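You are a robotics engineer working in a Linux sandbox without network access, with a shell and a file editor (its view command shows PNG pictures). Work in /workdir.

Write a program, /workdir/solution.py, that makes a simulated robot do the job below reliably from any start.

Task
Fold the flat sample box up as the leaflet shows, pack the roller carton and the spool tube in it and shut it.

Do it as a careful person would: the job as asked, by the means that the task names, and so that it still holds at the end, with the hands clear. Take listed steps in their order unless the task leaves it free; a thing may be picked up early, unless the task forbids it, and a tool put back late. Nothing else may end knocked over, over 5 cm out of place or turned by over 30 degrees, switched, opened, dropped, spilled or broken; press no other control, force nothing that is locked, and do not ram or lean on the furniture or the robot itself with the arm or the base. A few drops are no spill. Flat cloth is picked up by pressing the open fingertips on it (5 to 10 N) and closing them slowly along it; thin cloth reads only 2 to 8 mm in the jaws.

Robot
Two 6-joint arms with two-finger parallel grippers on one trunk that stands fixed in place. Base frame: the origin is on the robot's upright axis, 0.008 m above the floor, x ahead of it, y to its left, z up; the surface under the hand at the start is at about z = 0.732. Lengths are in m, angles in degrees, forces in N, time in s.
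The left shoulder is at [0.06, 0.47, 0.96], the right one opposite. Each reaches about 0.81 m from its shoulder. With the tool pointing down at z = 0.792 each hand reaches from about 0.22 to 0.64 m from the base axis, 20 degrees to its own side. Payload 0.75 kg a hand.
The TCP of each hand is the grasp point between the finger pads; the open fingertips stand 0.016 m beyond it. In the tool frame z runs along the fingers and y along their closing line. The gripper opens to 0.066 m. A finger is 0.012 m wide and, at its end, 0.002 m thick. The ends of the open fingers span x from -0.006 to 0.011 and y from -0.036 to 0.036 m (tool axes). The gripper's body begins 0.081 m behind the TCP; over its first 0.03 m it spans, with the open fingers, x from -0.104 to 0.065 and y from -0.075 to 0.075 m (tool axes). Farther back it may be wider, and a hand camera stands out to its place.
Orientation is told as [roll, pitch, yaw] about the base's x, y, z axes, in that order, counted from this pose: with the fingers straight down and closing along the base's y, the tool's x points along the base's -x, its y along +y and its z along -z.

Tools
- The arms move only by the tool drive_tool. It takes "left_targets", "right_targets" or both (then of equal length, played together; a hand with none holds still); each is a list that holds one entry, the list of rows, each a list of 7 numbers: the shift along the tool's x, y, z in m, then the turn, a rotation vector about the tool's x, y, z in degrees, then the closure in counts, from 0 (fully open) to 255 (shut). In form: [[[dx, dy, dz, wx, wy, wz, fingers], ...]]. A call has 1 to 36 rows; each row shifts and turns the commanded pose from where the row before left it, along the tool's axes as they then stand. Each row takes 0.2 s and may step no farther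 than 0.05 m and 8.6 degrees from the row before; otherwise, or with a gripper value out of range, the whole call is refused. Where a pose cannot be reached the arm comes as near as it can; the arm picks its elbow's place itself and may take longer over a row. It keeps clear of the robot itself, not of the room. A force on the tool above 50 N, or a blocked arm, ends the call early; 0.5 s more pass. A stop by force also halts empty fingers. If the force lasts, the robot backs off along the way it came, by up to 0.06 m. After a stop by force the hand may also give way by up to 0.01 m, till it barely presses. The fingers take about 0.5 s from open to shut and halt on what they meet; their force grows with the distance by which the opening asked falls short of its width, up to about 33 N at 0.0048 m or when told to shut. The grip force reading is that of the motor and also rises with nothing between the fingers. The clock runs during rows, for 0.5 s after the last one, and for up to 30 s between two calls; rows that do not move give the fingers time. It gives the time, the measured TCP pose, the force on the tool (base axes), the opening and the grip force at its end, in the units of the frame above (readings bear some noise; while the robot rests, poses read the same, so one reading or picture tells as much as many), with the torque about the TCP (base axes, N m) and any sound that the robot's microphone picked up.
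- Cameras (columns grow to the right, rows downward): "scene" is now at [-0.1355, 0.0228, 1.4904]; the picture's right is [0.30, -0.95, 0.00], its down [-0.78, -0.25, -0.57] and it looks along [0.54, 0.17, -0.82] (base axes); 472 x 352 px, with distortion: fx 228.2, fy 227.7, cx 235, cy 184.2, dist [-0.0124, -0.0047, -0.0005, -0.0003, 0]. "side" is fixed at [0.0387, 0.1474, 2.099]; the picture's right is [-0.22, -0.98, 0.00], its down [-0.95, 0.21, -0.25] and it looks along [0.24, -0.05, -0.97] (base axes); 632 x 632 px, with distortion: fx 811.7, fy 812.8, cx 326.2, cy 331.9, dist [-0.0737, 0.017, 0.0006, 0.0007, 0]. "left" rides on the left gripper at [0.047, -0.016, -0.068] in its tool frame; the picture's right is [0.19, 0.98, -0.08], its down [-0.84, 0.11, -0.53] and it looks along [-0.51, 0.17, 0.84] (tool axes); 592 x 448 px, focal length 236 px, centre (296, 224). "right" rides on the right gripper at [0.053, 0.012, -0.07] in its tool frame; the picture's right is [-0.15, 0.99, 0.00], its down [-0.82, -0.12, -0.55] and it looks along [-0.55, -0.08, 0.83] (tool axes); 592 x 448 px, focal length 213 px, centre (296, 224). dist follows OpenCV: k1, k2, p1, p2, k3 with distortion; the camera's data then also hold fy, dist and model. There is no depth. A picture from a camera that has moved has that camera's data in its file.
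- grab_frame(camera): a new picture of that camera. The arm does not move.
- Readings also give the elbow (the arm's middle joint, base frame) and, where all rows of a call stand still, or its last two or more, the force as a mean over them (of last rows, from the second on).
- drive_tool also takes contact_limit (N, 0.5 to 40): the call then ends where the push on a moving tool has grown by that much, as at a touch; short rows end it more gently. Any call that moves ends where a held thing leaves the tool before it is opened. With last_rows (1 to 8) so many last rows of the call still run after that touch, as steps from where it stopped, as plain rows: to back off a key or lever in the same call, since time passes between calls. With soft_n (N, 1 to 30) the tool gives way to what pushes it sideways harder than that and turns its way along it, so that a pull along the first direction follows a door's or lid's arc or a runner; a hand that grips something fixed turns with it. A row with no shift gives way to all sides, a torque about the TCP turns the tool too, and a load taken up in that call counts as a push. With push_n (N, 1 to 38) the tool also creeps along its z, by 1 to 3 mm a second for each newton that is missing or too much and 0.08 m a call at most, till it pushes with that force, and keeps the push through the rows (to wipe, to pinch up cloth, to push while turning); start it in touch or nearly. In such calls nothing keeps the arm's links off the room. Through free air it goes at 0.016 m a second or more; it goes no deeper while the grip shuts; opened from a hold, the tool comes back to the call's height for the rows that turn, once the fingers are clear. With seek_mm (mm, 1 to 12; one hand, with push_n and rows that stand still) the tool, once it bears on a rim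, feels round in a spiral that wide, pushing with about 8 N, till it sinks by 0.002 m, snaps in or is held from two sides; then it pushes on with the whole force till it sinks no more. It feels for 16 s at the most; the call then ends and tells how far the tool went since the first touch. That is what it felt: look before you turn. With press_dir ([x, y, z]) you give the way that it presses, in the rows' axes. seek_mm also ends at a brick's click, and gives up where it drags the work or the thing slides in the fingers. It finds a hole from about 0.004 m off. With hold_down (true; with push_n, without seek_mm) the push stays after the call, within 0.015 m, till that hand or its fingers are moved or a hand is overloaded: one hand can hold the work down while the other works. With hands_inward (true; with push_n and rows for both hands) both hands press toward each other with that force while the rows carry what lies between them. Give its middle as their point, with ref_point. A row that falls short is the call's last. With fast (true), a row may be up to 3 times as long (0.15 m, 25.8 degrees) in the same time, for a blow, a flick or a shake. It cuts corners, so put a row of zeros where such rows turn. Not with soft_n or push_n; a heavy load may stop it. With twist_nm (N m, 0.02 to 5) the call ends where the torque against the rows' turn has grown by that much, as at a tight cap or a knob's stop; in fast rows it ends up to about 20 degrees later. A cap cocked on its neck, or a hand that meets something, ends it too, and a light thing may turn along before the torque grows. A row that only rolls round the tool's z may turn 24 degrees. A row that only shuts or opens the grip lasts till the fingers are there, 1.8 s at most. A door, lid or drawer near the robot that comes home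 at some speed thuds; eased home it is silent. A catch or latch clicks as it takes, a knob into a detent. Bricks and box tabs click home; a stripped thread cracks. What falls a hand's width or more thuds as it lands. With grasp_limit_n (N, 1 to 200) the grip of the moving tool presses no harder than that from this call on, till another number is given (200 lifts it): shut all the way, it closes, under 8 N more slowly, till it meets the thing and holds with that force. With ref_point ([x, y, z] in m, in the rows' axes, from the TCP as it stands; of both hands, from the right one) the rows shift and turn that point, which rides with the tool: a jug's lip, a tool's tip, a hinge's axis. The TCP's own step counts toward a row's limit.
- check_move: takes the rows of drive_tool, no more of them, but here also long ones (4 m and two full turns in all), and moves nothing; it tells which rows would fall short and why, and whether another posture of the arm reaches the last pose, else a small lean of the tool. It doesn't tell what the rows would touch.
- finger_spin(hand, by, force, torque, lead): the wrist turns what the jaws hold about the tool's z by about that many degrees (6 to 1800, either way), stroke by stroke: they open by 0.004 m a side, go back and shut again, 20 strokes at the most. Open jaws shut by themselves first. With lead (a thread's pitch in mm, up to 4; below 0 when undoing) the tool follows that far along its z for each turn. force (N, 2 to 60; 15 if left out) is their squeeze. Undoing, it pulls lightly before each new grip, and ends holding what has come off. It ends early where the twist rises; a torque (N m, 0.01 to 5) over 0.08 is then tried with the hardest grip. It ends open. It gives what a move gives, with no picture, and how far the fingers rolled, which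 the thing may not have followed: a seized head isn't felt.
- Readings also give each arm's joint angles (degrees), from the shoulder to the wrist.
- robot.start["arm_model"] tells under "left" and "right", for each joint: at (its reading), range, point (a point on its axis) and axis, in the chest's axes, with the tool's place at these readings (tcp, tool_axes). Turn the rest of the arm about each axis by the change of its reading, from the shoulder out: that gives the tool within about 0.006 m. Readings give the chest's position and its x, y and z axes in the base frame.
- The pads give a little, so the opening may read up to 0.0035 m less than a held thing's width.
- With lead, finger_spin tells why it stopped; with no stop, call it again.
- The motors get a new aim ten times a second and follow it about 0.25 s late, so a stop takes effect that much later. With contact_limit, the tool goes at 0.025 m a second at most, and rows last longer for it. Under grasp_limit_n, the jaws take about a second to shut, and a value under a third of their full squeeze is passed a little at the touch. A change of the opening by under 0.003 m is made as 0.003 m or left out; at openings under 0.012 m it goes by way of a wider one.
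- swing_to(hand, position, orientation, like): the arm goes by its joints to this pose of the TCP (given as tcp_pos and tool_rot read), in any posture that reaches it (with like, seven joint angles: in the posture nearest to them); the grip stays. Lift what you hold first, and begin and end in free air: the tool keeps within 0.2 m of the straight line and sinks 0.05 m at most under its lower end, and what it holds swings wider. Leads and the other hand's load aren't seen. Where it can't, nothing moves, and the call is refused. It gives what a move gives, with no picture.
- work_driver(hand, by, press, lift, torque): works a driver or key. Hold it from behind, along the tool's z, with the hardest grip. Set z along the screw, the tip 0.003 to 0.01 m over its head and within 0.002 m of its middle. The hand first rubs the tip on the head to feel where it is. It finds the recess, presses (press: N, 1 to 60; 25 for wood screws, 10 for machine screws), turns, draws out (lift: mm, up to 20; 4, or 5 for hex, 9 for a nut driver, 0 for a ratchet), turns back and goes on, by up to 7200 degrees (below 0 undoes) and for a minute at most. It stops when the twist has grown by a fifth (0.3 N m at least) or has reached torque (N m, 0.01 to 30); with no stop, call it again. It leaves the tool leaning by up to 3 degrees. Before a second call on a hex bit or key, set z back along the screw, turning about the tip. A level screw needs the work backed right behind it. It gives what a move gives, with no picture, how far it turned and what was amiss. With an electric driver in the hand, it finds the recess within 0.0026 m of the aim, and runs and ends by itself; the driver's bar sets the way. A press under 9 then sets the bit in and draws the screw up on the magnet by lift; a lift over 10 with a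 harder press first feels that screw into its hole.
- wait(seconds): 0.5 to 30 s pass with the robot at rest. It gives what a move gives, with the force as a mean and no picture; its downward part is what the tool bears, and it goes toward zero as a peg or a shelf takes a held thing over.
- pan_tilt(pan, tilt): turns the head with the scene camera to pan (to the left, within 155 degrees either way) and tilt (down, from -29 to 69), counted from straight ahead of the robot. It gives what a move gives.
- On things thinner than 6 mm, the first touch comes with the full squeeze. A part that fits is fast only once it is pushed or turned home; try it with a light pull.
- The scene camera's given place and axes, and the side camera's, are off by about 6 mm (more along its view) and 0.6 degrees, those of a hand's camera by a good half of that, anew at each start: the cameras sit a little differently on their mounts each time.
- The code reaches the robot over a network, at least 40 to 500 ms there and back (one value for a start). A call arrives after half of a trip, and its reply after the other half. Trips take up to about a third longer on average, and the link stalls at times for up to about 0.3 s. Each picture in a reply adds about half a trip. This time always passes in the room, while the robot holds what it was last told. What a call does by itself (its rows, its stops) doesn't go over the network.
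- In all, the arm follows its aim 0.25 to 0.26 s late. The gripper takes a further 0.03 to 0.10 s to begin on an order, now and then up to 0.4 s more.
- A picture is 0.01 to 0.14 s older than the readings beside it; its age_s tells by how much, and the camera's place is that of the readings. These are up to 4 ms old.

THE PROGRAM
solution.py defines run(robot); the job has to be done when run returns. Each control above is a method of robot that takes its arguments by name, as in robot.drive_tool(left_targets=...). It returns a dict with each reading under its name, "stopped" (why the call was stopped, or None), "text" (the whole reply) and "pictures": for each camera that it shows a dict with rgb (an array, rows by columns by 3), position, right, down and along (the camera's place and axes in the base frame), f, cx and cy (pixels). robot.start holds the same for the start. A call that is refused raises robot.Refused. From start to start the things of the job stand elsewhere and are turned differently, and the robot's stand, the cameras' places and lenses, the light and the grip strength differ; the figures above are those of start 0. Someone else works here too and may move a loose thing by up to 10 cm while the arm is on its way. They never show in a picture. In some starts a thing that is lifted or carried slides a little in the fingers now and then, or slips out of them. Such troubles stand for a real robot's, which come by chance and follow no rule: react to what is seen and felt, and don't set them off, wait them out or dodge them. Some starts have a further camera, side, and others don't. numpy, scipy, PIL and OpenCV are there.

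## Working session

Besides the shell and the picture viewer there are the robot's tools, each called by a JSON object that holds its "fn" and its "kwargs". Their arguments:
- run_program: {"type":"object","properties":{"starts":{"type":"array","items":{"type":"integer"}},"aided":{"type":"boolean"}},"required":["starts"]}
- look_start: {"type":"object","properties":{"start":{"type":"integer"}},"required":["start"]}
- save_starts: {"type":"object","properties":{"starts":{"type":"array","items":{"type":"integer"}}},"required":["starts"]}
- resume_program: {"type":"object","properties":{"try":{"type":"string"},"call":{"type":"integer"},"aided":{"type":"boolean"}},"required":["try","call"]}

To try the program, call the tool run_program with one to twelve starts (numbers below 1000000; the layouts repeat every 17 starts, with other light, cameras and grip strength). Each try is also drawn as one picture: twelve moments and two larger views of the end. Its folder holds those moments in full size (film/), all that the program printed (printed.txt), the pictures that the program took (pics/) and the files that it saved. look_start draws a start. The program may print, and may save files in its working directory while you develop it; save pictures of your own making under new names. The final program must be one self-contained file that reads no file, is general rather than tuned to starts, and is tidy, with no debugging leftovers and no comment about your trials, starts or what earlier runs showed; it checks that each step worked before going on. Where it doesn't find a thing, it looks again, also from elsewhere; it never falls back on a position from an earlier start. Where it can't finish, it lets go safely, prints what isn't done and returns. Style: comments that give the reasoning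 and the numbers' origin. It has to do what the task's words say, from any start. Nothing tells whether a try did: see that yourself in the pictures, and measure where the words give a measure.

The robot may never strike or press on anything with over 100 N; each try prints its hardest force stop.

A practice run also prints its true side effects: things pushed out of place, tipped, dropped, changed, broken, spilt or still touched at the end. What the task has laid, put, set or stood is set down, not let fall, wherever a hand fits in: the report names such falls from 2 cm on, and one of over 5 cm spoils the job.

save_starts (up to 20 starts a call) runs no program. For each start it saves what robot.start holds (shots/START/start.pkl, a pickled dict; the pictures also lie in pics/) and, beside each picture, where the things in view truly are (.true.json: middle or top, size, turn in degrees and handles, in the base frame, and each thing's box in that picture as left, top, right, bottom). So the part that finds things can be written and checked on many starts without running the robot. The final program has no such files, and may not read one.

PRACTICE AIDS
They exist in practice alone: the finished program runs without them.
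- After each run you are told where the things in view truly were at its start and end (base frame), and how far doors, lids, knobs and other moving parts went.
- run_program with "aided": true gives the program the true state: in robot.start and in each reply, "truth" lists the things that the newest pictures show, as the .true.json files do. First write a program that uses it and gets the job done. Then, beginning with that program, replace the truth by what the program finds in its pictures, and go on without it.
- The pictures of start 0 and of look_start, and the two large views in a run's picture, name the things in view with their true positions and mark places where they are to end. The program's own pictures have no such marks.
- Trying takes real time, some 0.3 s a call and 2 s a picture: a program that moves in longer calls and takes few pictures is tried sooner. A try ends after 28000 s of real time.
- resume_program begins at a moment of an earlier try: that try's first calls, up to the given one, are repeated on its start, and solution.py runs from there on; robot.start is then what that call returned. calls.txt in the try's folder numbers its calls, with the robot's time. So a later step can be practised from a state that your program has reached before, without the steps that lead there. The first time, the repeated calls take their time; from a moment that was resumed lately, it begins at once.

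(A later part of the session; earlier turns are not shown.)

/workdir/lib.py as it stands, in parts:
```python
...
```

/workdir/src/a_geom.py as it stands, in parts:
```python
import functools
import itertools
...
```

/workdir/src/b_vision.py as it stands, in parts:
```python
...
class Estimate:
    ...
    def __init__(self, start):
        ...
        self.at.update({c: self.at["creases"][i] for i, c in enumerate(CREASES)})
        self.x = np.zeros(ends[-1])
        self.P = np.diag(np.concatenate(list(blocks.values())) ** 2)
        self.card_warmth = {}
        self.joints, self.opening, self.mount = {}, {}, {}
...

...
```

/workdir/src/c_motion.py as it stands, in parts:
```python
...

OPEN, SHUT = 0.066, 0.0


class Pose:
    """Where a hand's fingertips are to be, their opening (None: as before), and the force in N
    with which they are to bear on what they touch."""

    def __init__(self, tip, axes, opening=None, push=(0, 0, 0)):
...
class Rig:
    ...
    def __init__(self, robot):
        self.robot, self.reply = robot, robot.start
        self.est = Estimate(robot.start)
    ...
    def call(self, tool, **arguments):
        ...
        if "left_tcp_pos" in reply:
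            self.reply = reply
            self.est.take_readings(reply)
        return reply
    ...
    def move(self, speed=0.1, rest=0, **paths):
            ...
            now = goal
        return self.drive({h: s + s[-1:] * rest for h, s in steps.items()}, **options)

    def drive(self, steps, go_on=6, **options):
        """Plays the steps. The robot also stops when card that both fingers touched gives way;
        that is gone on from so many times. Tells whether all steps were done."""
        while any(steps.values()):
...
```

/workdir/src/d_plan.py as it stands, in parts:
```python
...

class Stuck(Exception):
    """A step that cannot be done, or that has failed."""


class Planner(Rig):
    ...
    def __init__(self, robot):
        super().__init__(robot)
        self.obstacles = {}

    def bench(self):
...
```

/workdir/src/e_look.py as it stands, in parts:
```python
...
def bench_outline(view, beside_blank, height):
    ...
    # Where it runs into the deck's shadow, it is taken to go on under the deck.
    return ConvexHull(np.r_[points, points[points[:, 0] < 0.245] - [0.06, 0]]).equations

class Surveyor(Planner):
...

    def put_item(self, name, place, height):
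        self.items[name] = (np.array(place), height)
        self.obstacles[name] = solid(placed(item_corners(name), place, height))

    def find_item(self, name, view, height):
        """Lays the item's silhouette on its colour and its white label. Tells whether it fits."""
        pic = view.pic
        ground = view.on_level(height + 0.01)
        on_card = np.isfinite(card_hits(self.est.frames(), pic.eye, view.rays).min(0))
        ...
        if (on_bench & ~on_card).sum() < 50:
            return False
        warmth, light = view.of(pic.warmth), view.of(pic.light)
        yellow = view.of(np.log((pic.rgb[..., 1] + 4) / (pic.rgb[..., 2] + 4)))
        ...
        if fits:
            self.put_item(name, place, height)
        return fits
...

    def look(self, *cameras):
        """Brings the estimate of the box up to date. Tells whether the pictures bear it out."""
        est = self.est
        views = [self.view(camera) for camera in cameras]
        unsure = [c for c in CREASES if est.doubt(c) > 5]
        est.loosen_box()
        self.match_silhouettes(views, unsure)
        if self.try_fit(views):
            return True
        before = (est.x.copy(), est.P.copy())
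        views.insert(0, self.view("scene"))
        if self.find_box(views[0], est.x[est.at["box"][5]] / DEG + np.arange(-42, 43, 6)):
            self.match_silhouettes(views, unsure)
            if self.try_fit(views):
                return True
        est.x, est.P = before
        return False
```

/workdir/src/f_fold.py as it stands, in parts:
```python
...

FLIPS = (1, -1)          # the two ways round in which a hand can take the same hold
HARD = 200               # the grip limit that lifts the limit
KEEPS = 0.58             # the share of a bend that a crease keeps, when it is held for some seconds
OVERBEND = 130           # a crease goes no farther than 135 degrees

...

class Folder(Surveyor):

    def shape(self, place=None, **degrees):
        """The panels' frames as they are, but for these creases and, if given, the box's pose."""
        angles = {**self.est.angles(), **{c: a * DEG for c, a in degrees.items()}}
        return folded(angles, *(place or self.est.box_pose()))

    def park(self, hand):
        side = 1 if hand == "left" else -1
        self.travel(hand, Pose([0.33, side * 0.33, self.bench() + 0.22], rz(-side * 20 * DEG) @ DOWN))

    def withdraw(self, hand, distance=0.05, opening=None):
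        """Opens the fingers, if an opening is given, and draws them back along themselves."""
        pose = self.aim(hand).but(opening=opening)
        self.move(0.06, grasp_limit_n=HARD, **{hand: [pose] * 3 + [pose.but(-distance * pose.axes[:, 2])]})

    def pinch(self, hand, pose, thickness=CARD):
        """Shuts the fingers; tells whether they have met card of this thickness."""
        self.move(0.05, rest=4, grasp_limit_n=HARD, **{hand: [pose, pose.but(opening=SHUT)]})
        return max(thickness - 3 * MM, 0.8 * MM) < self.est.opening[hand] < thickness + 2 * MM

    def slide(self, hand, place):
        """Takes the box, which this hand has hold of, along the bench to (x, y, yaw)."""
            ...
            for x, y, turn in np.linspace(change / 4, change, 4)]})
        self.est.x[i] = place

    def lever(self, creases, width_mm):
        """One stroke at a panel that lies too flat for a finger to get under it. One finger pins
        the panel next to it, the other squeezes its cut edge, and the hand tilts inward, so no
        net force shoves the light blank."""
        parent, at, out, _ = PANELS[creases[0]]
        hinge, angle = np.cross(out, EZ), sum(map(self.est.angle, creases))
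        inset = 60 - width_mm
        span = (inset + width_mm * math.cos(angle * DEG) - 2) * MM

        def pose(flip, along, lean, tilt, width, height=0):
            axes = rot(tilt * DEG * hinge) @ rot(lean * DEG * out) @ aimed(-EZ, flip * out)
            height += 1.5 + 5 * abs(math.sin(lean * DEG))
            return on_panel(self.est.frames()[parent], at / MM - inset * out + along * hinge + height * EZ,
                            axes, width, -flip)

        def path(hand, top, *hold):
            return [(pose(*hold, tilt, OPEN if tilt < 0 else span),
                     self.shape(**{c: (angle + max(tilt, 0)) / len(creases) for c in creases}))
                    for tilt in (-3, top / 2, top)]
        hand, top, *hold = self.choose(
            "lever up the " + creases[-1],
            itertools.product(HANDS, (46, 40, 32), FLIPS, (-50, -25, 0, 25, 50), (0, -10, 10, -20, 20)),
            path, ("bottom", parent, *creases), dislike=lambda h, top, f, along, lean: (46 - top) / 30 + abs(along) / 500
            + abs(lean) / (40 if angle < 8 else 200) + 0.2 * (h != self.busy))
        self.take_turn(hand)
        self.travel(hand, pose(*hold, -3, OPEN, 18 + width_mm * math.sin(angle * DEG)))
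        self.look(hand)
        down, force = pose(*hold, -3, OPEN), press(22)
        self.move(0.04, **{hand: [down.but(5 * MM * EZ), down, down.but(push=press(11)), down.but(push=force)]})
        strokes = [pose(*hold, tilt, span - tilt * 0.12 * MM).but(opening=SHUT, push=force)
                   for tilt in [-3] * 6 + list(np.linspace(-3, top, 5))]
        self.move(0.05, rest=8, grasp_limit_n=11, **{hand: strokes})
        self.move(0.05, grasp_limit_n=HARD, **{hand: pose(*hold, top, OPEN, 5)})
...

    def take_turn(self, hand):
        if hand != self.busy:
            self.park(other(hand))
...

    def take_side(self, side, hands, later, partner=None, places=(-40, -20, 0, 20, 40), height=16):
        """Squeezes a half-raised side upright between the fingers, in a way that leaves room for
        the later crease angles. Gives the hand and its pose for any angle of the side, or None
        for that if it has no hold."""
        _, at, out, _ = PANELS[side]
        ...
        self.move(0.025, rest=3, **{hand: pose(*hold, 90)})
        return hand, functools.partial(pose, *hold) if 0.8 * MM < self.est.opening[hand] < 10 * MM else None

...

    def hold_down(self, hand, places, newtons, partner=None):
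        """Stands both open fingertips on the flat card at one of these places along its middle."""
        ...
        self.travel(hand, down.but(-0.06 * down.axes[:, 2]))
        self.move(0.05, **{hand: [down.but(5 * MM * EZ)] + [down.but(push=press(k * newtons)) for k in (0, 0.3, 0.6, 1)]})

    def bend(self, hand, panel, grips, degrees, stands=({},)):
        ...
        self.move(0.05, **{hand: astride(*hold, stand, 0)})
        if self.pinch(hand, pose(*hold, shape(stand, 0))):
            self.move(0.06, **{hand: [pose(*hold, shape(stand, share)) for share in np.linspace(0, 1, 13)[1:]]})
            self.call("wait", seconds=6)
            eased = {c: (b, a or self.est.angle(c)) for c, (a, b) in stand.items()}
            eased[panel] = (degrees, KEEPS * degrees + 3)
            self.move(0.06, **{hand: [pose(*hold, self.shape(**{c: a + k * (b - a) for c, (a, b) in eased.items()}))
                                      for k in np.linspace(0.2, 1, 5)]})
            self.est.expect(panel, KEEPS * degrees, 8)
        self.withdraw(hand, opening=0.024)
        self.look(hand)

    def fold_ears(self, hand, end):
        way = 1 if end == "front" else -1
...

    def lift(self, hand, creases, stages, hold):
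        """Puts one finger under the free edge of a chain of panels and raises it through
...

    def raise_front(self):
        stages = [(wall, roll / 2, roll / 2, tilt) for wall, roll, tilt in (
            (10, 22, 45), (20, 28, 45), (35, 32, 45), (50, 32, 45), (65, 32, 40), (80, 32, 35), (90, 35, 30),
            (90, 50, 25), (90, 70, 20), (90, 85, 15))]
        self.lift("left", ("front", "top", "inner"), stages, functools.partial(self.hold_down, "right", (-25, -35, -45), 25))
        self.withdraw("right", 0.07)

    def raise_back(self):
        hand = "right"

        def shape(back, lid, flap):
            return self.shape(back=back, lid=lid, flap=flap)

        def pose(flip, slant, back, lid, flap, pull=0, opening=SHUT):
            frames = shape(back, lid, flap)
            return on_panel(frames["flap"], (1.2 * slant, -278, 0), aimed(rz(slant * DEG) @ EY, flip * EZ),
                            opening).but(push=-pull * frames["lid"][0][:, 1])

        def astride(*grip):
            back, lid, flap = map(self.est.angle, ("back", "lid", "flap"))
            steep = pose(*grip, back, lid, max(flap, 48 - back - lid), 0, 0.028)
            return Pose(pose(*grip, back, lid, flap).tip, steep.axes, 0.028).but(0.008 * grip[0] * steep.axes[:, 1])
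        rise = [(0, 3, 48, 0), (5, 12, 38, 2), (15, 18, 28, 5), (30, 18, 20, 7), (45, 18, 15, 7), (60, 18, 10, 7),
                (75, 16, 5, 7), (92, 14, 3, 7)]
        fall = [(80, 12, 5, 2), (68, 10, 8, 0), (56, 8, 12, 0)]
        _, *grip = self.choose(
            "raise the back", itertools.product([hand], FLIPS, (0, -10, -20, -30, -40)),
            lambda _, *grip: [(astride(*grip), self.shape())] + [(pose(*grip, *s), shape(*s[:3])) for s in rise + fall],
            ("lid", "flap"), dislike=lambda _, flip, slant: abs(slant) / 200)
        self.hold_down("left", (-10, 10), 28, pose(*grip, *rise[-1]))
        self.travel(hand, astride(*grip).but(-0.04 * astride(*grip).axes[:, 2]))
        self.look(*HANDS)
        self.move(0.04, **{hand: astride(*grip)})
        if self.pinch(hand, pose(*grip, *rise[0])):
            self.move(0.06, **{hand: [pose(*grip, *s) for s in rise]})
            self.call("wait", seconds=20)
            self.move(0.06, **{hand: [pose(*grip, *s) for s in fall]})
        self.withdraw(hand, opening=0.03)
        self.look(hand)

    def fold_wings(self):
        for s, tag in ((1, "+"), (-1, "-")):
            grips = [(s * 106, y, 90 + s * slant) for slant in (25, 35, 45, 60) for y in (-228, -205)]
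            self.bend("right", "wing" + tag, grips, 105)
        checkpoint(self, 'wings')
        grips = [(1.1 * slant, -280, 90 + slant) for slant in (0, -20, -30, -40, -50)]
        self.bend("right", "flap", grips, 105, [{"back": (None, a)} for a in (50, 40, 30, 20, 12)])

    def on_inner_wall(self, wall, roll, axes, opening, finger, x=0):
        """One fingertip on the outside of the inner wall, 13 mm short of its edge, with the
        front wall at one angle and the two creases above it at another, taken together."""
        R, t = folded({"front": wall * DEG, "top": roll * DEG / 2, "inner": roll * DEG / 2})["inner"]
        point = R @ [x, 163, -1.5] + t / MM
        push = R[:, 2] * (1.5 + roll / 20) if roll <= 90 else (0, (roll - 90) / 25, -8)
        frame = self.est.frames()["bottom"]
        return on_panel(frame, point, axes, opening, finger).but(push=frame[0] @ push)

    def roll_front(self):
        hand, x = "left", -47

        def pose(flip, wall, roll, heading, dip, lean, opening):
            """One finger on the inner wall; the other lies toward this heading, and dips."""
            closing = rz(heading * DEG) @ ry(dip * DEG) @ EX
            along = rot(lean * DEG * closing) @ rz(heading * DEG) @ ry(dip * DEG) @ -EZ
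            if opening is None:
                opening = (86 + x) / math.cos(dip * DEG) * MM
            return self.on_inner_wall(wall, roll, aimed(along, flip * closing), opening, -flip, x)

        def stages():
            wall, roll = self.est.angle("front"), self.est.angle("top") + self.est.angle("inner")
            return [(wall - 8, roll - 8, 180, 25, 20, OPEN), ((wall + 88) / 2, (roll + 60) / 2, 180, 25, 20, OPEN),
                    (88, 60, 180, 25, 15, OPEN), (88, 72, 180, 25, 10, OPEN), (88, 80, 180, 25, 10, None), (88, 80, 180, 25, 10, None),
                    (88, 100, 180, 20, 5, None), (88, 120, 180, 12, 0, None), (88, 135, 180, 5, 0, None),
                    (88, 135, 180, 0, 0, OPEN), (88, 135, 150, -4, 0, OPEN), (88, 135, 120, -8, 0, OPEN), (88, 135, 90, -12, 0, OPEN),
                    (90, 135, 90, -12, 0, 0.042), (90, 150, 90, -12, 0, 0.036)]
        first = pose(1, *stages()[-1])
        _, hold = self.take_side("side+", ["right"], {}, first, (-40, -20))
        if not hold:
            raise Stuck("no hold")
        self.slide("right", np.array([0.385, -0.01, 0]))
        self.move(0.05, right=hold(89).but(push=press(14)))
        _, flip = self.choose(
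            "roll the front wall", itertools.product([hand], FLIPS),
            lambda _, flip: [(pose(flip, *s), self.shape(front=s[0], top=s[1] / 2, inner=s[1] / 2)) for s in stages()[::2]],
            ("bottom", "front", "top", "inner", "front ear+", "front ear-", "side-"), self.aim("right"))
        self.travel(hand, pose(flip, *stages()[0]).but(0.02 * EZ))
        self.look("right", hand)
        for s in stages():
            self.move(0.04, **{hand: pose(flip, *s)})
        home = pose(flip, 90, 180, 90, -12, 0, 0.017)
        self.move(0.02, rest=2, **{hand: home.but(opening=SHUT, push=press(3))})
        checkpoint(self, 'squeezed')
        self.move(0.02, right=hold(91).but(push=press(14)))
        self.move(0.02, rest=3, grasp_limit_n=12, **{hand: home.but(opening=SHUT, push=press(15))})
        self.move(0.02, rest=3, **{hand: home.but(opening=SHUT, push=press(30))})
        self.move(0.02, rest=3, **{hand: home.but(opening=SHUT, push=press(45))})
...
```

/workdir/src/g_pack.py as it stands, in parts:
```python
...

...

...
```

```bash
cd /workdir && sed -i 's/points\[points\[:, 0\] < 0.245\] - \[0.06, 0\]/points[points[:, 0] < 0.275] - [0.08, 0]/' src/e_look.py && cat > t21.py <<'E'
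from lib import *
import copy
rng=np.random.default_rng(int(sys.argv[2])); SH=float(sys.argv[1])
rig=unpack(pickle.load(open('ck/026_start15_276.pkl','rb'))[3]); rig.__class__=Job
rig.bench_edges=ConvexHull([[.2,-.6],[.2,.6],[.9,.6],[.9,-.6]]).equations
rig.obstacles={'leaflet':solid(placed(np.vstack([LEAFLET,LEAFLET[:2]+[.19,0,0]]),(.69,.013,0),.749))}
n=good=0
for run in ('017','018','019','021','025','026','029','030'):
    L=pickle.load(open(glob.glob('runs/%s*/log.pkl'%run)[0],'rb')); k=0; prev={}; now={}
    while k<len(L):
        if L[k][1]!='grab_frame' or 'scene' in L[k][3]['pictures']: now.update(true_angles(L[k][3])); k+=1; continue
        g=[]
        while k<len(L) and L[k][1]=='grab_frame': g.append(L[k]); k+=1
        pics={c:d for e in g for c,d in e[3]['pictures'].items() if c in HANDS}
        def picture(c):
            if c not in pics: raise KeyError
            p=Picture(c,pics[c]); rig.est.attach(p); return p
        rig.picture=picture; est=rig.est
        est.__dict__=pickle.loads(g[0][4])
        if max(abs(est.angle(c)-a) for c,a in now.items())>6: continue
        ch=sorted([c for c in now if abs(now[c]-prev.get(c,now[c]))>6],key=lambda c:-abs(now[c]-prev[c]))[:3]; prev=dict(now)
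        r=rig.try_fit([rig.view(c) for c in pics]); q0=rig.last; ref=est.x.copy()
        est.__dict__=pickle.loads(g[0][4]); i=est.at['box'][[0,1,5]]
        a=rng.uniform(0,7); est.x[i]+=[SH*MM*math.cos(a),SH*MM*math.sin(a),rng.normal()*(SH**.5)*DEG]
        for c in ch: est.expect(c,np.clip(est.angle(c)+rng.choice([-1,1])*rng.uniform(5,30),0,100),8)
        t0=time.time()
        try: ok=rig.look(*pics)
        except KeyError: ok=False
        d=est.x-ref; e=(np.hypot(*d[:2])*1000,abs(d[5])/DEG,max(abs(d[est.at[c]]) if c not in('top','inner') else abs(d[est.at['top']]+d[est.at['inner']]) for c in CREASES)/DEG); n+=1
        if ok and e[0]<2.5 and e[1]<1.5 and e[2]<5: good+=1
        else: print(run,g[0][0],list(pics),ch,'q %.2f %.2f'%(q0,rig.last),ok,f1(e))
print(good,n,time.time()-t0)
E
python3 t21.py 12 0
```

```text
017 54 ['left'] ['side+'] q 0.94 0.93 True [6.0 0.0 1.4]
017 61 ['left'] ['side+'] q 0.87 0.87 True [5.7 0.0 36.6]
017 68 ['left'] ['side+'] q 0.93 0.96 True [5.1 0.1 1.5]
017 79 ['left'] ['side+'] q 0.91 0.91 True [7.0 0.6 2.8]
017 86 ['left'] ['side-'] q 0.89 0.56 False [20.1 0.7 29.1]
017 94 ['left'] ['side-'] q 0.96 0.96 True [4.2 0.3 0.6]
017 112 ['left'] ['side-'] q 0.98 0.77 True [3.6 0.5 3.8]
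018 124 ['right'] ['back ear+'] q 0.82 0.80 True [3.4 0.3 1.5]
018 133 ['right'] ['back ear-'] q 0.92 0.94 True [0.3 0.0 6.7]
018 138 ['left'] [] q 0.94 0.93 True [2.9 0.3 0.3]
018 154 ['left'] ['front ear-'] q 0.97 0.95 True [3.0 0.6 8.3]
018 194 ['right', 'left'] ['front', 'inner', 'top'] q 0.97 0.44 False [15.2 5.4 12.2]
019 177 ['left'] ['front', 'inner', 'top'] q 0.95 0.82 True [25.9 1.7 19.5]
019 187 ['right', 'left'] ['side+', 'front ear+'] q 0.90 0.86 True [0.5 0.2 25.3]
021 187 ['right', 'left'] ['side+', 'front ear+'] q 0.92 0.91 True [0.8 0.0 8.5]
021 215 ['right', 'left'] ['inner', 'top', 'front'] q 0.84 0.95 True [4.9 0.0 10.3]
025 227 ['right'] ['top', 'inner'] q 1.00 0.99 True [3.7 0.2 20.9]
025 238 ['left', 'right'] [] q 0.90 0.89 True [2.8 0.3 0.3]
025 259 ['right'] ['back', 'flap', 'back ear+'] q 0.97 0.75 True [5.4 0.3 20.3]
025 262 ['right'] [] q 0.65 0.36 False [10.7 4.0 0.8]
026 238 ['left', 'right'] [] q 0.91 0.41 False [18.2 7.5 0.6]
026 246 ['right'] ['back', 'flap', 'back ear+'] q 0.93 0.18 False [31.1 7.8 24.6]
026 249 ['right'] [] q 0.72 0.62 True [5.5 1.4 1.9]
026 258 ['right'] [] q 0.73 0.72 True [3.5 0.4 2.3]
026 265 ['right'] ['wing-'] q 0.86 0.76 True [1.0 0.0 13.5]
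026 275 ['right'] ['flap'] q 0.96 0.36 False [12.9 1.0 23.4]
029 312 ['left', 'right'] ['back', 'lid'] q 0.94 0.48 False [5.9 1.1 14.9]
029 327 ['left', 'right'] ['wing-', 'wing+', 'lid'] q 0.88 0.60 False [6.1 2.4 25.4]
030 336 ['left', 'right'] [] q 0.82 0.74 True [2.6 0.0 3.3]
030 353 ['left', 'right'] ['lid', 'flap'] q 0.94 0.97 True [0.4 0.0 8.2]
31 61 0.8875813484191895
```

```bash
cd /workdir && python3 - <<'E'
from util import *
fs=['017_start15/o054_left','017_start15/o061_left','017_start15/o086_left','018_start15/o154_left','019_start15/o177_left','025_start15/o262_right','026_start15/o238_left','026_start15/o239_right','026_start15/o246_right','026_start15/o275_right','018_start15/o194_right','018_start15/o195_left']
sheet([cv2.imread('runs/%s.jpg'%f) for f in fs],'v/a.png',4,370)
E
```

```text
(no output)
```

View /workdir/v/a.png

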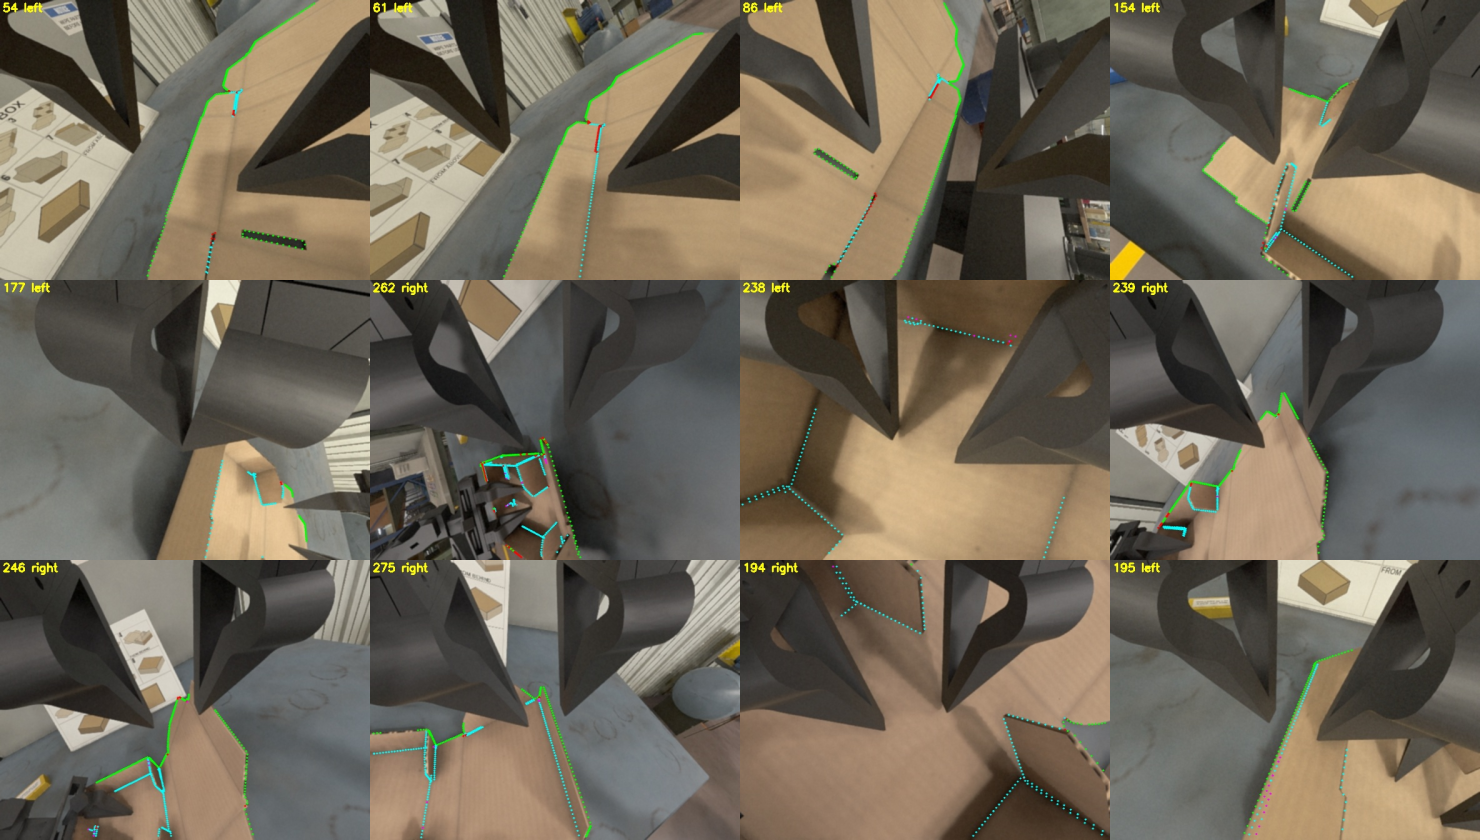

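```bash
cd /workdir && cp -r src src_old && python3 - <<'E'
s=open('src/e_look.py').read()
s=s[:s.index('    def look(self')]+'''    def look(self, *cameras):
        """A last correction from close by. Such a picture may show too little of the box to
        fit it, so the head camera has the say on whether the box is still there."""
        before = self.est.box_pose()[0]
        views = [self.view(camera) for camera in cameras]
        self.est.loosen_box()
        seen = self.try_fit(views) or self.try_fit([self.view("scene")])
        if not seen or np.linalg.norm(self.est.box_pose()[0] - before) > 0.015:
            raise Stuck("the box is not where it was")

    def viewpoint(self, hand, target, distance, lean, heading, spin):
        """The pose that has the target in the half of the hand's picture that the fingers leave free."""
        away = math.atan2(*(target - SHOULDER[hand])[1::-1]) + heading * DEG
        axes = rz(away) @ ry(-lean * DEG) @ rz(spin * DEG - away) @ DOWN
        sight = axes[:, 2]
        axes = axes @ ry(12 * DEG)
        return Pose(target - distance * sight - axes @ self.est.mount[hand][0], axes, OPEN)

    def go_and_view(self, hand, target, distance=0.29, lean=15, spin=None):
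        """Takes the hand's camera to where it sees the target about as asked."""
        def pose(_, farther, *way):
            return self.viewpoint(hand, target, distance + farther, *way)

        def dislike(_, farther, its_lean, heading, its_spin):
            turn = abs(math.sin(its_spin * DEG)) if spin is None else abs(wrap((its_spin - spin) * DEG))
            return 2 * farther + abs(its_lean - lean) / 150 + abs(heading) / 400 + 0.2 * turn + 0.08 * np.linalg.norm(
                rotvec(self.aim(hand).axes.T @ rz(its_spin * DEG) @ DOWN))
        self.travel(hand, pose(*self.choose(
            "look from above", itertools.product([hand], (0, 0.06), (0, 15, 30, 45, 55), (0, -40, 40), range(0, 360, 30)),
            lambda *way: [(pose(*way), self.est.frames())], (), self.aim(other(hand)), dislike)))
        return self.view(hand)

    def inspect(self, hand, y=-20):
        """Finds the box and its crease angles anew, from above this place on its middle line."""
        est = self.est
        unsure = [c for c in CREASES if est.doubt(c) > 5]
        for lean in (15, 0, 35):
            middle, axes = est.box_pose()
            views = [self.go_and_view(hand, middle + axes @ [0, y * MM, 0.02], lean=lean), self.view("scene")]
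            before = (est.x.copy(), est.P.copy())
            est.loosen_box()
            self.match_silhouettes(views, unsure)
            if self.try_fit(views):
                return
            est.x, est.P = before
            self.find_box(views[1], est.x[est.at["box"][5]] / DEG + np.arange(-42, 43, 6))
            unsure = [c for c in CREASES if c in unsure or est.angle(c) > 5]
        raise Stuck("the box cannot be made out")

    def calibrate(self, hand, ways):
        """Looks at the flat blank from several sides, which tells the arm's errors."""
        fingers_seen = False
        for way in ways:
            middle, axes = self.est.box_pose()
            view = self.go_and_view(hand, middle + axes[:, 1] * (0.04 if hand == "left" else -0.07), *way)
            fingers_seen = fingers_seen or self.est.fit_fingers(view.pic)
            if not self.try_fit([self.view("scene")]):
                self.inspect(hand)
            else:
                self.try_fit([view])

    def survey(self):
        """With the hands drawn back, the head camera shows all that is on the bench."""
        for hand in HANDS:
            self.swing(hand, PARKED[hand])
        for pan in (0, -25, 25):
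            self.call("pan_tilt", pan=pan, tilt=55)
            self.call("wait", seconds=1)
            view = self.view("scene")
            if self.find_box(view, range(-180, 180, 6)) and self.try_fit([view]):
                break
        else:
            raise Stuck("the flat box is not to be seen")
        view = View(view.pic, self.est.robot_solids("scene"), view.step)
        foot, _ = view.find_outline(view.pic.light / 0.4, functools.partial(rim, LEAFLET, 10), self.bench(), range(-90, 91, 6))
        self.obstacles["leaflet"] = solid(placed(np.r_[LEAFLET, LEAFLET[:2] + [0.19, 0, 0]], foot, self.bench()))
        beside = placed(card_outline(self.est, view.pic, 0.025)[1], self.place(), self.bench())
        self.bench_edges = bench_outline(view, beside, self.bench())
        self.calibrate("left", [(0.32, 15, 0), (0.24, 30, -60), (0.22, 15, 30)])
        for name in ITEMS:
            self.locate(name)

    def locate(self, name):
        """Seeks an item with the head camera, and failing that with a hand's, all over the bench."""
        if self.find_item(name, self.view("scene")):
            return
        self.take_turn("left")
        spots = [self.items[name][0][:2]] if name in self.items else []
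        for spot in spots + [self.place()[:2], (0.28, 0.22), (0.52, 0.22), (0.4, 0.42), (0.26, 0), (0.58, 0)]:
            if any(self.find_item(name, view()) for view in (
                    lambda: self.go_and_view("left", np.array([*spot, self.bench()])), lambda: self.view("scene"))):
                return
        raise Stuck("the " + name + " is not to be seen")
'''
s=s.replace('''    def put_item(self, name, place, height):
        self.items[name] = (np.array(place), height)
        self.obstacles[name] = solid(placed(item_corners(name), place, height))

    def find_item(self, name, view, height):
        """Lays the item's silhouette on its colour and its white label. Tells whether it fits."""
        pic = view.pic
''','''    def put_item(self, name, place):
        middle, axes = self.est.box_pose()
        height = self.bench() + CARD * (panel_at(*((place[:2] - middle[:2]) @ axes[:2, :2])) == 0)
        self.items[name] = (place, height)
        self.obstacles[name] = solid(placed(item_corners(name), place, height))

    def find_item(self, name, view):
        """Lays the item's silhouette on its colour and its white label. Tells whether it fits."""
        pic, height = view.pic, self.bench()
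''').replace('self.put_item(name, place, height)','self.put_item(name, place)')
open('src/e_look.py','w').write(s)

s=open('src/b_vision.py').read()
s=s.replace('''        self.x = np.zeros(ends[-1])
''','''        self.x = np.zeros(ends[-1])
        self.x[self.at["box"][:3]] = 0.4, 0, 0.74      # somewhere ahead, at about the bench's told height
''')
open('src/b_vision.py','w').write(s)

s=open('src/c_motion.py').read()
s=s.replace('''OPEN, SHUT = 0.066, 0.0
''','''OPEN, SHUT = 0.066, 0.0
HARD = 200               # the grip limit that lifts the limit


class Stuck(Exception):
    """A step that cannot be done, or that has failed."""
''')
s=s.replace('''        return self.drive({h: s + s[-1:] * rest''','''        self.drive({h: s + s[-1:] * rest''')
s=s.replace('''that is gone on from so many times. Tells whether all steps were done."""''','''that is gone on from so many times."""''')
s=s.replace('''                    return False
''','''                    raise Stuck(stopped)
''').replace('''        return True

    def picture''','''
    def picture''')
open('src/c_motion.py','w').write(s)

s=open('src/d_plan.py').read()
s=s.replace('''class Stuck(Exception):
    """A step that cannot be done, or that has failed."""
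''','''# Out of the other hand's way and of the head camera's view of the bench.
PARKED = {"left": Pose([0.28, 0.46, 0.98], DOWN, OPEN), "right": Pose([0.2, -0.3, 0.98], rz(30 * DEG) @ DOWN, OPEN)}
''')
s=s.replace('''        self.obstacles = {}
''','''        self.obstacles, self.busy = {}, "left"

    def place(self):
        """The box's x, y and yaw."""
        return self.est.x[self.est.at["box"][[0, 1, 5]]]
''')
s+='''
    def park(self, hand):
        if np.linalg.norm(self.aim(hand).tip - PARKED[hand].tip) > 0.01:
            self.travel(hand, PARKED[hand])

    def take_turn(self, hand):
        self.park(other(hand))
        self.busy = hand

    def withdraw(self, hand, distance=0.05, opening=None):
        """Opens the fingers, if an opening is given, and draws them back along themselves."""
        pose = self.aim(hand).but(opening=opening)
        self.move(0.06, grasp_limit_n=HARD, **{hand: [pose] * 3 + [pose.but(-distance * pose.axes[:, 2])]})
'''
open('src/d_plan.py','w').write(s)

s=open('src/f_fold.py').read()
s=s.replace('HARD = 200               # the grip limit that lifts the limit\n','')
a=s.index('    def park(self'); b=s.index('    def pinch(self')
s=s[:a]+'''    def station(self, x, turn=0):
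        """Where the box is worked on: between the shoulders, this far ahead."""
        return np.array([x, self.aside, min(self.askew, turn * DEG)])

    def choose_station(self):
        """Square before the robot if the leaflet leaves room for that, else turned away from it."""
        for self.aside, self.askew in np.linspace((0, 0), (0.03, -24 * DEG), 9):
            if from_solid(self.obstacles["leaflet"], placed(EDGE_POINT, self.station(FAR), self.bench())).min() > 0.03:
                break

'''+s[b:]
s=s.replace('''OVERBEND = 130 ''','''# How far ahead the box lies: the far side is in reach only when the box is near, and the hand
# clears the robot's deck at the near side only when the box is far.
NEAR, MIDWAY, FAR = 0.32, 0.355, 0.385
OVERBEND = 130 ''')
s=s.replace('''class Folder(Surveyor):
''','''class Folder(Surveyor):
    """The leaflet's steps. Each goes by the crease angles as last seen, so it can be tried again."""

    def __init__(self, robot):
        super().__init__(robot)
        self.aside = self.askew = 0.0

    def require(self, **least):
        for crease, degrees in least.items():
            if self.est.angle(crease) < degrees:
                raise Stuck(f"the {crease} stays at {self.est.angle(crease):.0f} degrees")

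    def rolled(self):
        return self.est.angle("top") + self.est.angle("inner")
''')
s=s.replace('''        self.est.x[i] = place

''','''        self.est.x[i] = place
        self.est.loosen_box()

    def bring(self, place):
        """Drags the box to (x, y, yaw) under two fingertips, which grip it better than the bench does."""
        def pose(y, yaw, lean, at):
            frame = (rz(at[2]), np.array([*at[:2], self.bench()]))
            return on_panel(frame, (0, y, 3 + 5 * abs(math.sin(lean * DEG))), rz(yaw * DEG) @ ry(lean * DEG) @ DOWN, OPEN)

        def path(_, share, *hold):
            return [(pose(*hold, at), self.shape((np.array([*at[:2], self.bench() + CARD / 2]), rz(at[2]))))
                    for at in np.linspace(self.place(), self.place() + share * miss, 3)]
        for _ in range(6):
            miss = wrap(place - self.place())
            if (abs(miss) < [0.012, 0.02, 4 * DEG]).all():
                return
            flat = [n for n, (R, _) in self.est.frames().items() if R[2, 2] > 0.98]
            # The blank's weight is centred near the back crease.
            hand, share, *hold = self.choose(
                "drag the box", itertools.product(HANDS, (1, 0.5), (-40, 0, 30), range(0, 360, 30), (0, -20, 20, -35, 35)),
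                path, flat, dislike=lambda h, share, y, yaw, lean: 1 - share + (y + 40) / 500 + abs(lean) / 300)
            self.take_turn(hand)
            self.travel(hand, pose(*hold, self.place()).but(0.06 * EZ))
            self.look(hand)
            self.bear_down(hand, pose(*hold, self.place()), 16)
            self.slide(hand, self.place() + share * miss)
            self.withdraw(hand)
            self.inspect(hand)
        raise Stuck("the box does not follow the hand")

    def bear_down(self, hand, pose, newtons):
        self.move(0.05, **{hand: [pose.but(5 * MM * EZ)] + [pose.but(push=press(k * newtons)) for k in (0, 0.3, 0.6, 1)]})

''')
s=s.replace('''        self.move(0.05, **{hand: [down.but(5 * MM * EZ)] + [down.but(push=press(k * newtons)) for k in (0, 0.3, 0.6, 1)]})
''','''        self.bear_down(hand, down, newtons)
''')
s=s.replace('''        down, force = pose(*hold, -3, OPEN), press(22)
        self.move(0.04, **{hand: [down.but(5 * MM * EZ), down, down.but(push=press(11)), down.but(push=force)]})
''','''        self.bear_down(hand, pose(*hold, -3, OPEN), 22)
''').replace('but(opening=SHUT, push=force)','but(opening=SHUT, push=press(22))')
a=s.index('\n    def take_turn'); b=s.index('\n    def take_side')
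s=s[:a]+'''        self.inspect(hand, 0.5 * at[1] / MM)
'''+s[b:]
s=s.replace('''Gives the hand and its pose for any angle of the side, or None
        for that if it has no hold."""''','''Gives the hand and its pose for any angle of the side."""''')
a=s.index('        return hand, functools.partial(pose'); b=s.index('    def hold_down')
s=s[:a]+'''        self.est.expect(side, 88, 6)
        if not 0.8 * MM < self.est.opening[hand] < 10 * MM:
            raise Stuck("the fingers have missed a side")
        return hand, functools.partial(pose, *hold)

    def raise_side(self, side, x, next_x):
        for _ in range(7):
            if self.est.angle(side) > 62:
                break
            self.bring(self.station(x))
            if self.est.angle(side) < 27:
                self.lever([side], 48.2)
                continue
            hand, pose = self.take_side(side, HANDS, {side: OVERBEND})
            self.move(0.05, **{hand: [pose(110), pose(OVERBEND)]})
            self.slide(hand, self.station(next_x))
            self.call("wait", seconds=5)
            self.move(0.05, **{hand: [pose(110), pose(95)]})
            self.est.expect(side, KEEPS * OVERBEND, 8)
            self.withdraw(hand, opening=0.05)
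            self.inspect(hand)
        self.require(**{side: 62})

'''+s[b:]
s=s.replace('''        if self.pinch(hand, pose(*hold, shape(stand, 0))):
            self.move(0.06, **{hand: [pose(*hold, shape(stand, share)) for share in np.linspace(0, 1, 13)[1:]]})
            self.call("wait", seconds=6)
            eased = {c: (b, a or self.est.angle(c)) for c, (a, b) in stand.items()}
            eased[panel] = (degrees, KEEPS * degrees + 3)
            self.move(0.06, **{hand: [pose(*hold, self.shape(**{c: a + k * (b - a) for c, (a, b) in eased.items()}))
                                      for k in np.linspace(0.2, 1, 5)]})
            self.est.expect(panel, KEEPS * degrees, 8)
        self.withdraw(hand, opening=0.024)
        self.look(hand)
''','''        self.pinch(hand, pose(*hold, shape(stand, 0)))
        self.move(0.06, **{hand: [pose(*hold, shape(stand, share)) for share in np.linspace(0, 1, 13)[1:]]})
        self.est.expect(panel, KEEPS * degrees, 8)
        self.call("wait", seconds=6)
        eased = {c: (b, a or self.est.angle(c)) for c, (a, b) in stand.items()}
        eased[panel] = (degrees, KEEPS * degrees + 3)
        self.move(0.06, **{hand: [pose(*hold, self.shape(**{c: a + k * (b - a) for c, (a, b) in eased.items()}))
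                                  for k in np.linspace(0.2, 1, 5)]})
        self.withdraw(hand, opening=0.024)
        self.inspect(hand, 0.6 * PANELS[panel][1][1] / MM)
        self.require(**{panel: KEEPS * degrees - 18})
''')
a=s.index('    def pinch(self'); b=s.index('    def slide(self')
s=s[:a]+'''    def pinch(self, hand, pose):
        self.move(0.05, rest=4, grasp_limit_n=HARD, **{hand: [pose, pose.but(opening=SHUT)]})
        if not 0.8 * MM < self.est.opening[hand] < CARD + 3 * MM:
            raise Stuck("the fingers have missed the card")

'''+s[b:]
a=s.index('    def fold_ears'); b=s.index('    def lift(self')
s=s[:a]+'''    def fold_ears(self, end):
        hand, way, places = ("left", 1, (-190, -220)) if end == "front" else ("right", -1, (150, 140))
        ears = [(s, tag) for s, tag in SIDES if self.est.angle(end + " ear" + tag) < KEEPS * OVERBEND - 18]
        self.bring(self.station(MIDWAY))
        self.take_turn(other(hand))
        self.hold_down(other(hand), places, 12)
        for s, tag in ears:
            grips = [(s * 116, way * 105, (s > 0) * 180 + s * way * slant) for slant in (-10, 0, 15, 30)]
            self.bend(hand, end + " ear" + tag, grips, OVERBEND, ({}, {"side" + tag: (85, 85)}, {"side" + tag: (95, 88)}))
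        self.withdraw(other(hand))

'''+s[b:]
s=s.replace('''FLIPS = (1, -1) ''','''SIDES = ((1, "+"), (-1, "-"))
FLIPS = (1, -1) ''')
a=s.index('    def lift(self'); b=s.index('    def raise_back')
s=s[:a]+'''    def raise_front(self):
        """One finger gets under the inner wall's edge and walks the whole front up."""
        hand, edge = "left", PANELS["inner"][3][:, 1].max() / MM - 3
        self.bring(self.station(MIDWAY))
        for _ in range(3):
            if self.est.angle("front") + self.rolled() < 14:
                self.lever(["top", "inner"], 53)

        def shape(wall, roll, tilt):
            return self.shape(front=wall, top=roll / 2, inner=roll / 2)

        def pose(flip, heading, wall, roll, tilt):
            R, t = folded({"front": wall * DEG, "top": roll * DEG / 2, "inner": roll * DEG / 2})["inner"]
            # Until the panel is steeper than the finger, its edge rides on the finger's face.
            slope = max(wall + roll, 90 - tilt) * DEG
            rim = R @ [0, edge, -1.5] + t / MM
            point = rim - min(14, (rim[2] - 0.5) / math.sin(slope)) * rx(slope) @ EY
            axes = rz(heading * DEG) @ rx(-tilt * DEG) @ aimed(-EZ, flip * EY)
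            frame = self.est.frames()["bottom"]
            push = R[:, 2] * min(wall / 8, 2.5 + 3.5 * (wall + roll > 125)) - R[:, 1] * max(3 - wall / 15, 0)
            return on_panel(frame, point, axes, 0.026, flip).but(push=frame[0] @ push)

        def first():
            return self.est.angle("front"), self.rolled(), 45
        stages = [(10, 22, 45), (20, 28, 45), (35, 32, 45), (50, 32, 45), (65, 32, 40), (80, 32, 35), (90, 35, 30),
                  (90, 50, 25), (90, 70, 20), (90, 85, 15)]
        _, *grip = self.choose(
            "raise the front wall", itertools.product([hand], FLIPS, (0, -20, 20)),
            lambda _, *grip: [(pose(*grip, *s), shape(*s)) for s in [first()] + stages[1::2]],
            ("bottom", "front", "top", "inner", "front ear+", "front ear-"), dislike=lambda _, flip, heading: abs(heading) / 100)
        outward = self.est.box_pose()[1][:, 1]
        self.travel(hand, pose(*grip, *first()).but(0.025 * outward + 0.02 * EZ))
        self.hold_down("right", (-25, -35, -45), 25, pose(*grip, *stages[-1]))
        self.look(*HANDS)
        self.move(0.03, **{hand: [pose(*grip, *first()).but(k * outward) for k in (0.022, 0)]})
        path = [pose(*grip, wall, max(roll, self.rolled()), tilt) for wall, roll, tilt in stages if wall > self.est.angle("front")]
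        for crease, angle in (("front", 48), ("top", 20), ("inner", 20)):
            self.est.expect(crease, angle, 8)
        self.move(0.05, rest=15, **{hand: path})
        self.move(0.06, **{hand: [p.but() for p in path[::-1][:8]]})
        self.withdraw(hand)
        self.withdraw("right", 0.07)
        self.take_turn(hand)
        self.inspect(hand, 40)
        self.require(front=30)

'''+s[b:]
s=s.replace('''    def raise_back(self):
        hand = "right"
''','''    def raise_back(self):
        """A push would fold the lid's crease, the weaker one. So the flap is pulled up and over,
        and the pull keeps the lid straight."""
        hand = "right"
        for _ in range(3):
            self.bring(self.station(FAR))
            if self.est.angle("flap") + self.est.angle("back") > 18:
                break
            self.lever(["flap"], 39.7)
''')
a=s.index('        self.hold_down("left", (-10, 10), 28'); b=s.index('    def on_inner_wall')
s=s[:a]+'''        self.travel(hand, astride(*grip).but(-0.04 * astride(*grip).axes[:, 2]))
        self.hold_down("left", (-10, 10), 28, pose(*grip, *rise[-1]))
        self.look(*HANDS)
        self.move(0.04, **{hand: astride(*grip)})
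        self.pinch(hand, pose(*grip, *rise[0]))
        for crease, angle in (("back", 44), ("lid", 6), ("flap", 15)):
            self.est.expect(crease, angle, 8)
        self.move(0.06, **{hand: [pose(*grip, *s) for s in rise]})
        for _, tag in SIDES:
            self.est.expect("back ear" + tag, 85, 4)
        self.call("wait", seconds=20)
        self.move(0.06, **{hand: [pose(*grip, *s) for s in fall]})
        self.withdraw(hand, opening=0.03)
        self.inspect(hand, -150)
        self.require(back=25)

    def fold_wings(self):
        """Wings and flap are bent only a little past square: their spring holds the lid shut."""
        if not self.aim("left").push.any():
            self.bring(self.station(FAR))
            self.take_turn("left")
            self.hold_down("left", (10, 25), 28)
        jobs = [("wing" + tag, [(s * 106, y, 90 + s * slant) for slant in (25, 35, 45, 60) for y in (-228, -205)],
                 [{}, {"back": (None, 55)}]) for s, tag in SIDES]
        jobs.append(("flap", [(1.1 * slant, -280, 90 + slant) for slant in (0, -20, -30, -40, -50)],
                     [{"back": (None, a)} for a in (50, 40, 30, 20, 12)]))
        for panel, grips, stands in jobs:
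            if self.est.angle(panel) < KEEPS * 103 - 18:
                self.bend("right", panel, grips, 103, stands)
        self.withdraw("left", 0.08)

'''+s[b:]
s=s[:s.index('    def roll_front')]+'''    def roll_front(self):
        """While a side leans outward, its ear sticks up and jams the inner wall. So the right
        hand holds the far side upright, and the left one's spare finger pushes the near side in."""
        hand, x = "left", -47

        def pose(flip, wall, roll, heading, dip, lean, opening):
            """One finger on the inner wall; the other lies toward this heading, and dips."""
            closing = rz(heading * DEG) @ ry(dip * DEG) @ EX
            along = rot(lean * DEG * closing) @ rz(heading * DEG) @ ry(dip * DEG) @ -EZ
            if opening is None:
                opening = (86 + x) / math.cos(dip * DEG) * MM
            return self.on_inner_wall(wall, roll, aimed(along, flip * closing), opening, -flip, x)

        def stages():
            wall, roll = self.est.angle("front"), min(self.rolled(), 135)
            later = [(88, 60, 180, 25, 15, OPEN), (88, 72, 180, 25, 10, OPEN), (88, 80, 180, 25, 10, None),
                     (88, 80, 180, 25, 10, None), (88, 100, 180, 20, 5, None), (88, 120, 180, 12, 0, None),
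                     (88, 135, 180, 5, 0, None), (88, 135, 180, 0, 0, OPEN), (88, 135, 150, -4, 0, OPEN),
                     (88, 135, 120, -8, 0, OPEN), (88, 135, 90, -12, 0, OPEN), (90, 135, 90, -12, 0, 0.042),
                     (90, 150, 90, -12, 0, 0.036)]
            return [(wall - 8, roll - 8, 180, 25, 20, OPEN)] + [
                (w + r - max(r, roll), max(r, roll), *rest)
                for w, r, *rest in [((wall + 88) / 2, (roll + 60) / 2, 180, 25, 20, OPEN)] + later]
        self.take_turn("right")
        _, hold = self.take_side("side+", ["right"], {}, pose(1, *stages()[-1]), (-40, -20))
        self.slide("right", self.station(FAR) - [0, 0.01, 0])
        self.move(0.05, right=hold(89).but(push=press(14)))
        _, flip = self.choose(
            "roll the front wall", itertools.product([hand], FLIPS),
            lambda _, flip: [(pose(flip, *s), self.shape(front=s[0], top=s[1] / 2, inner=s[1] / 2)) for s in stages()[::2]],
            ("bottom", "front", "top", "inner", "front ear+", "front ear-", "side-"), self.aim("right"))
        self.travel(hand, pose(flip, *stages()[0]).but(0.02 * EZ))
        self.look("right", hand)
        path = [pose(flip, *s) for s in stages()]
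        for crease, angle in (("front", 50), ("top", 53), ("inner", 53)):
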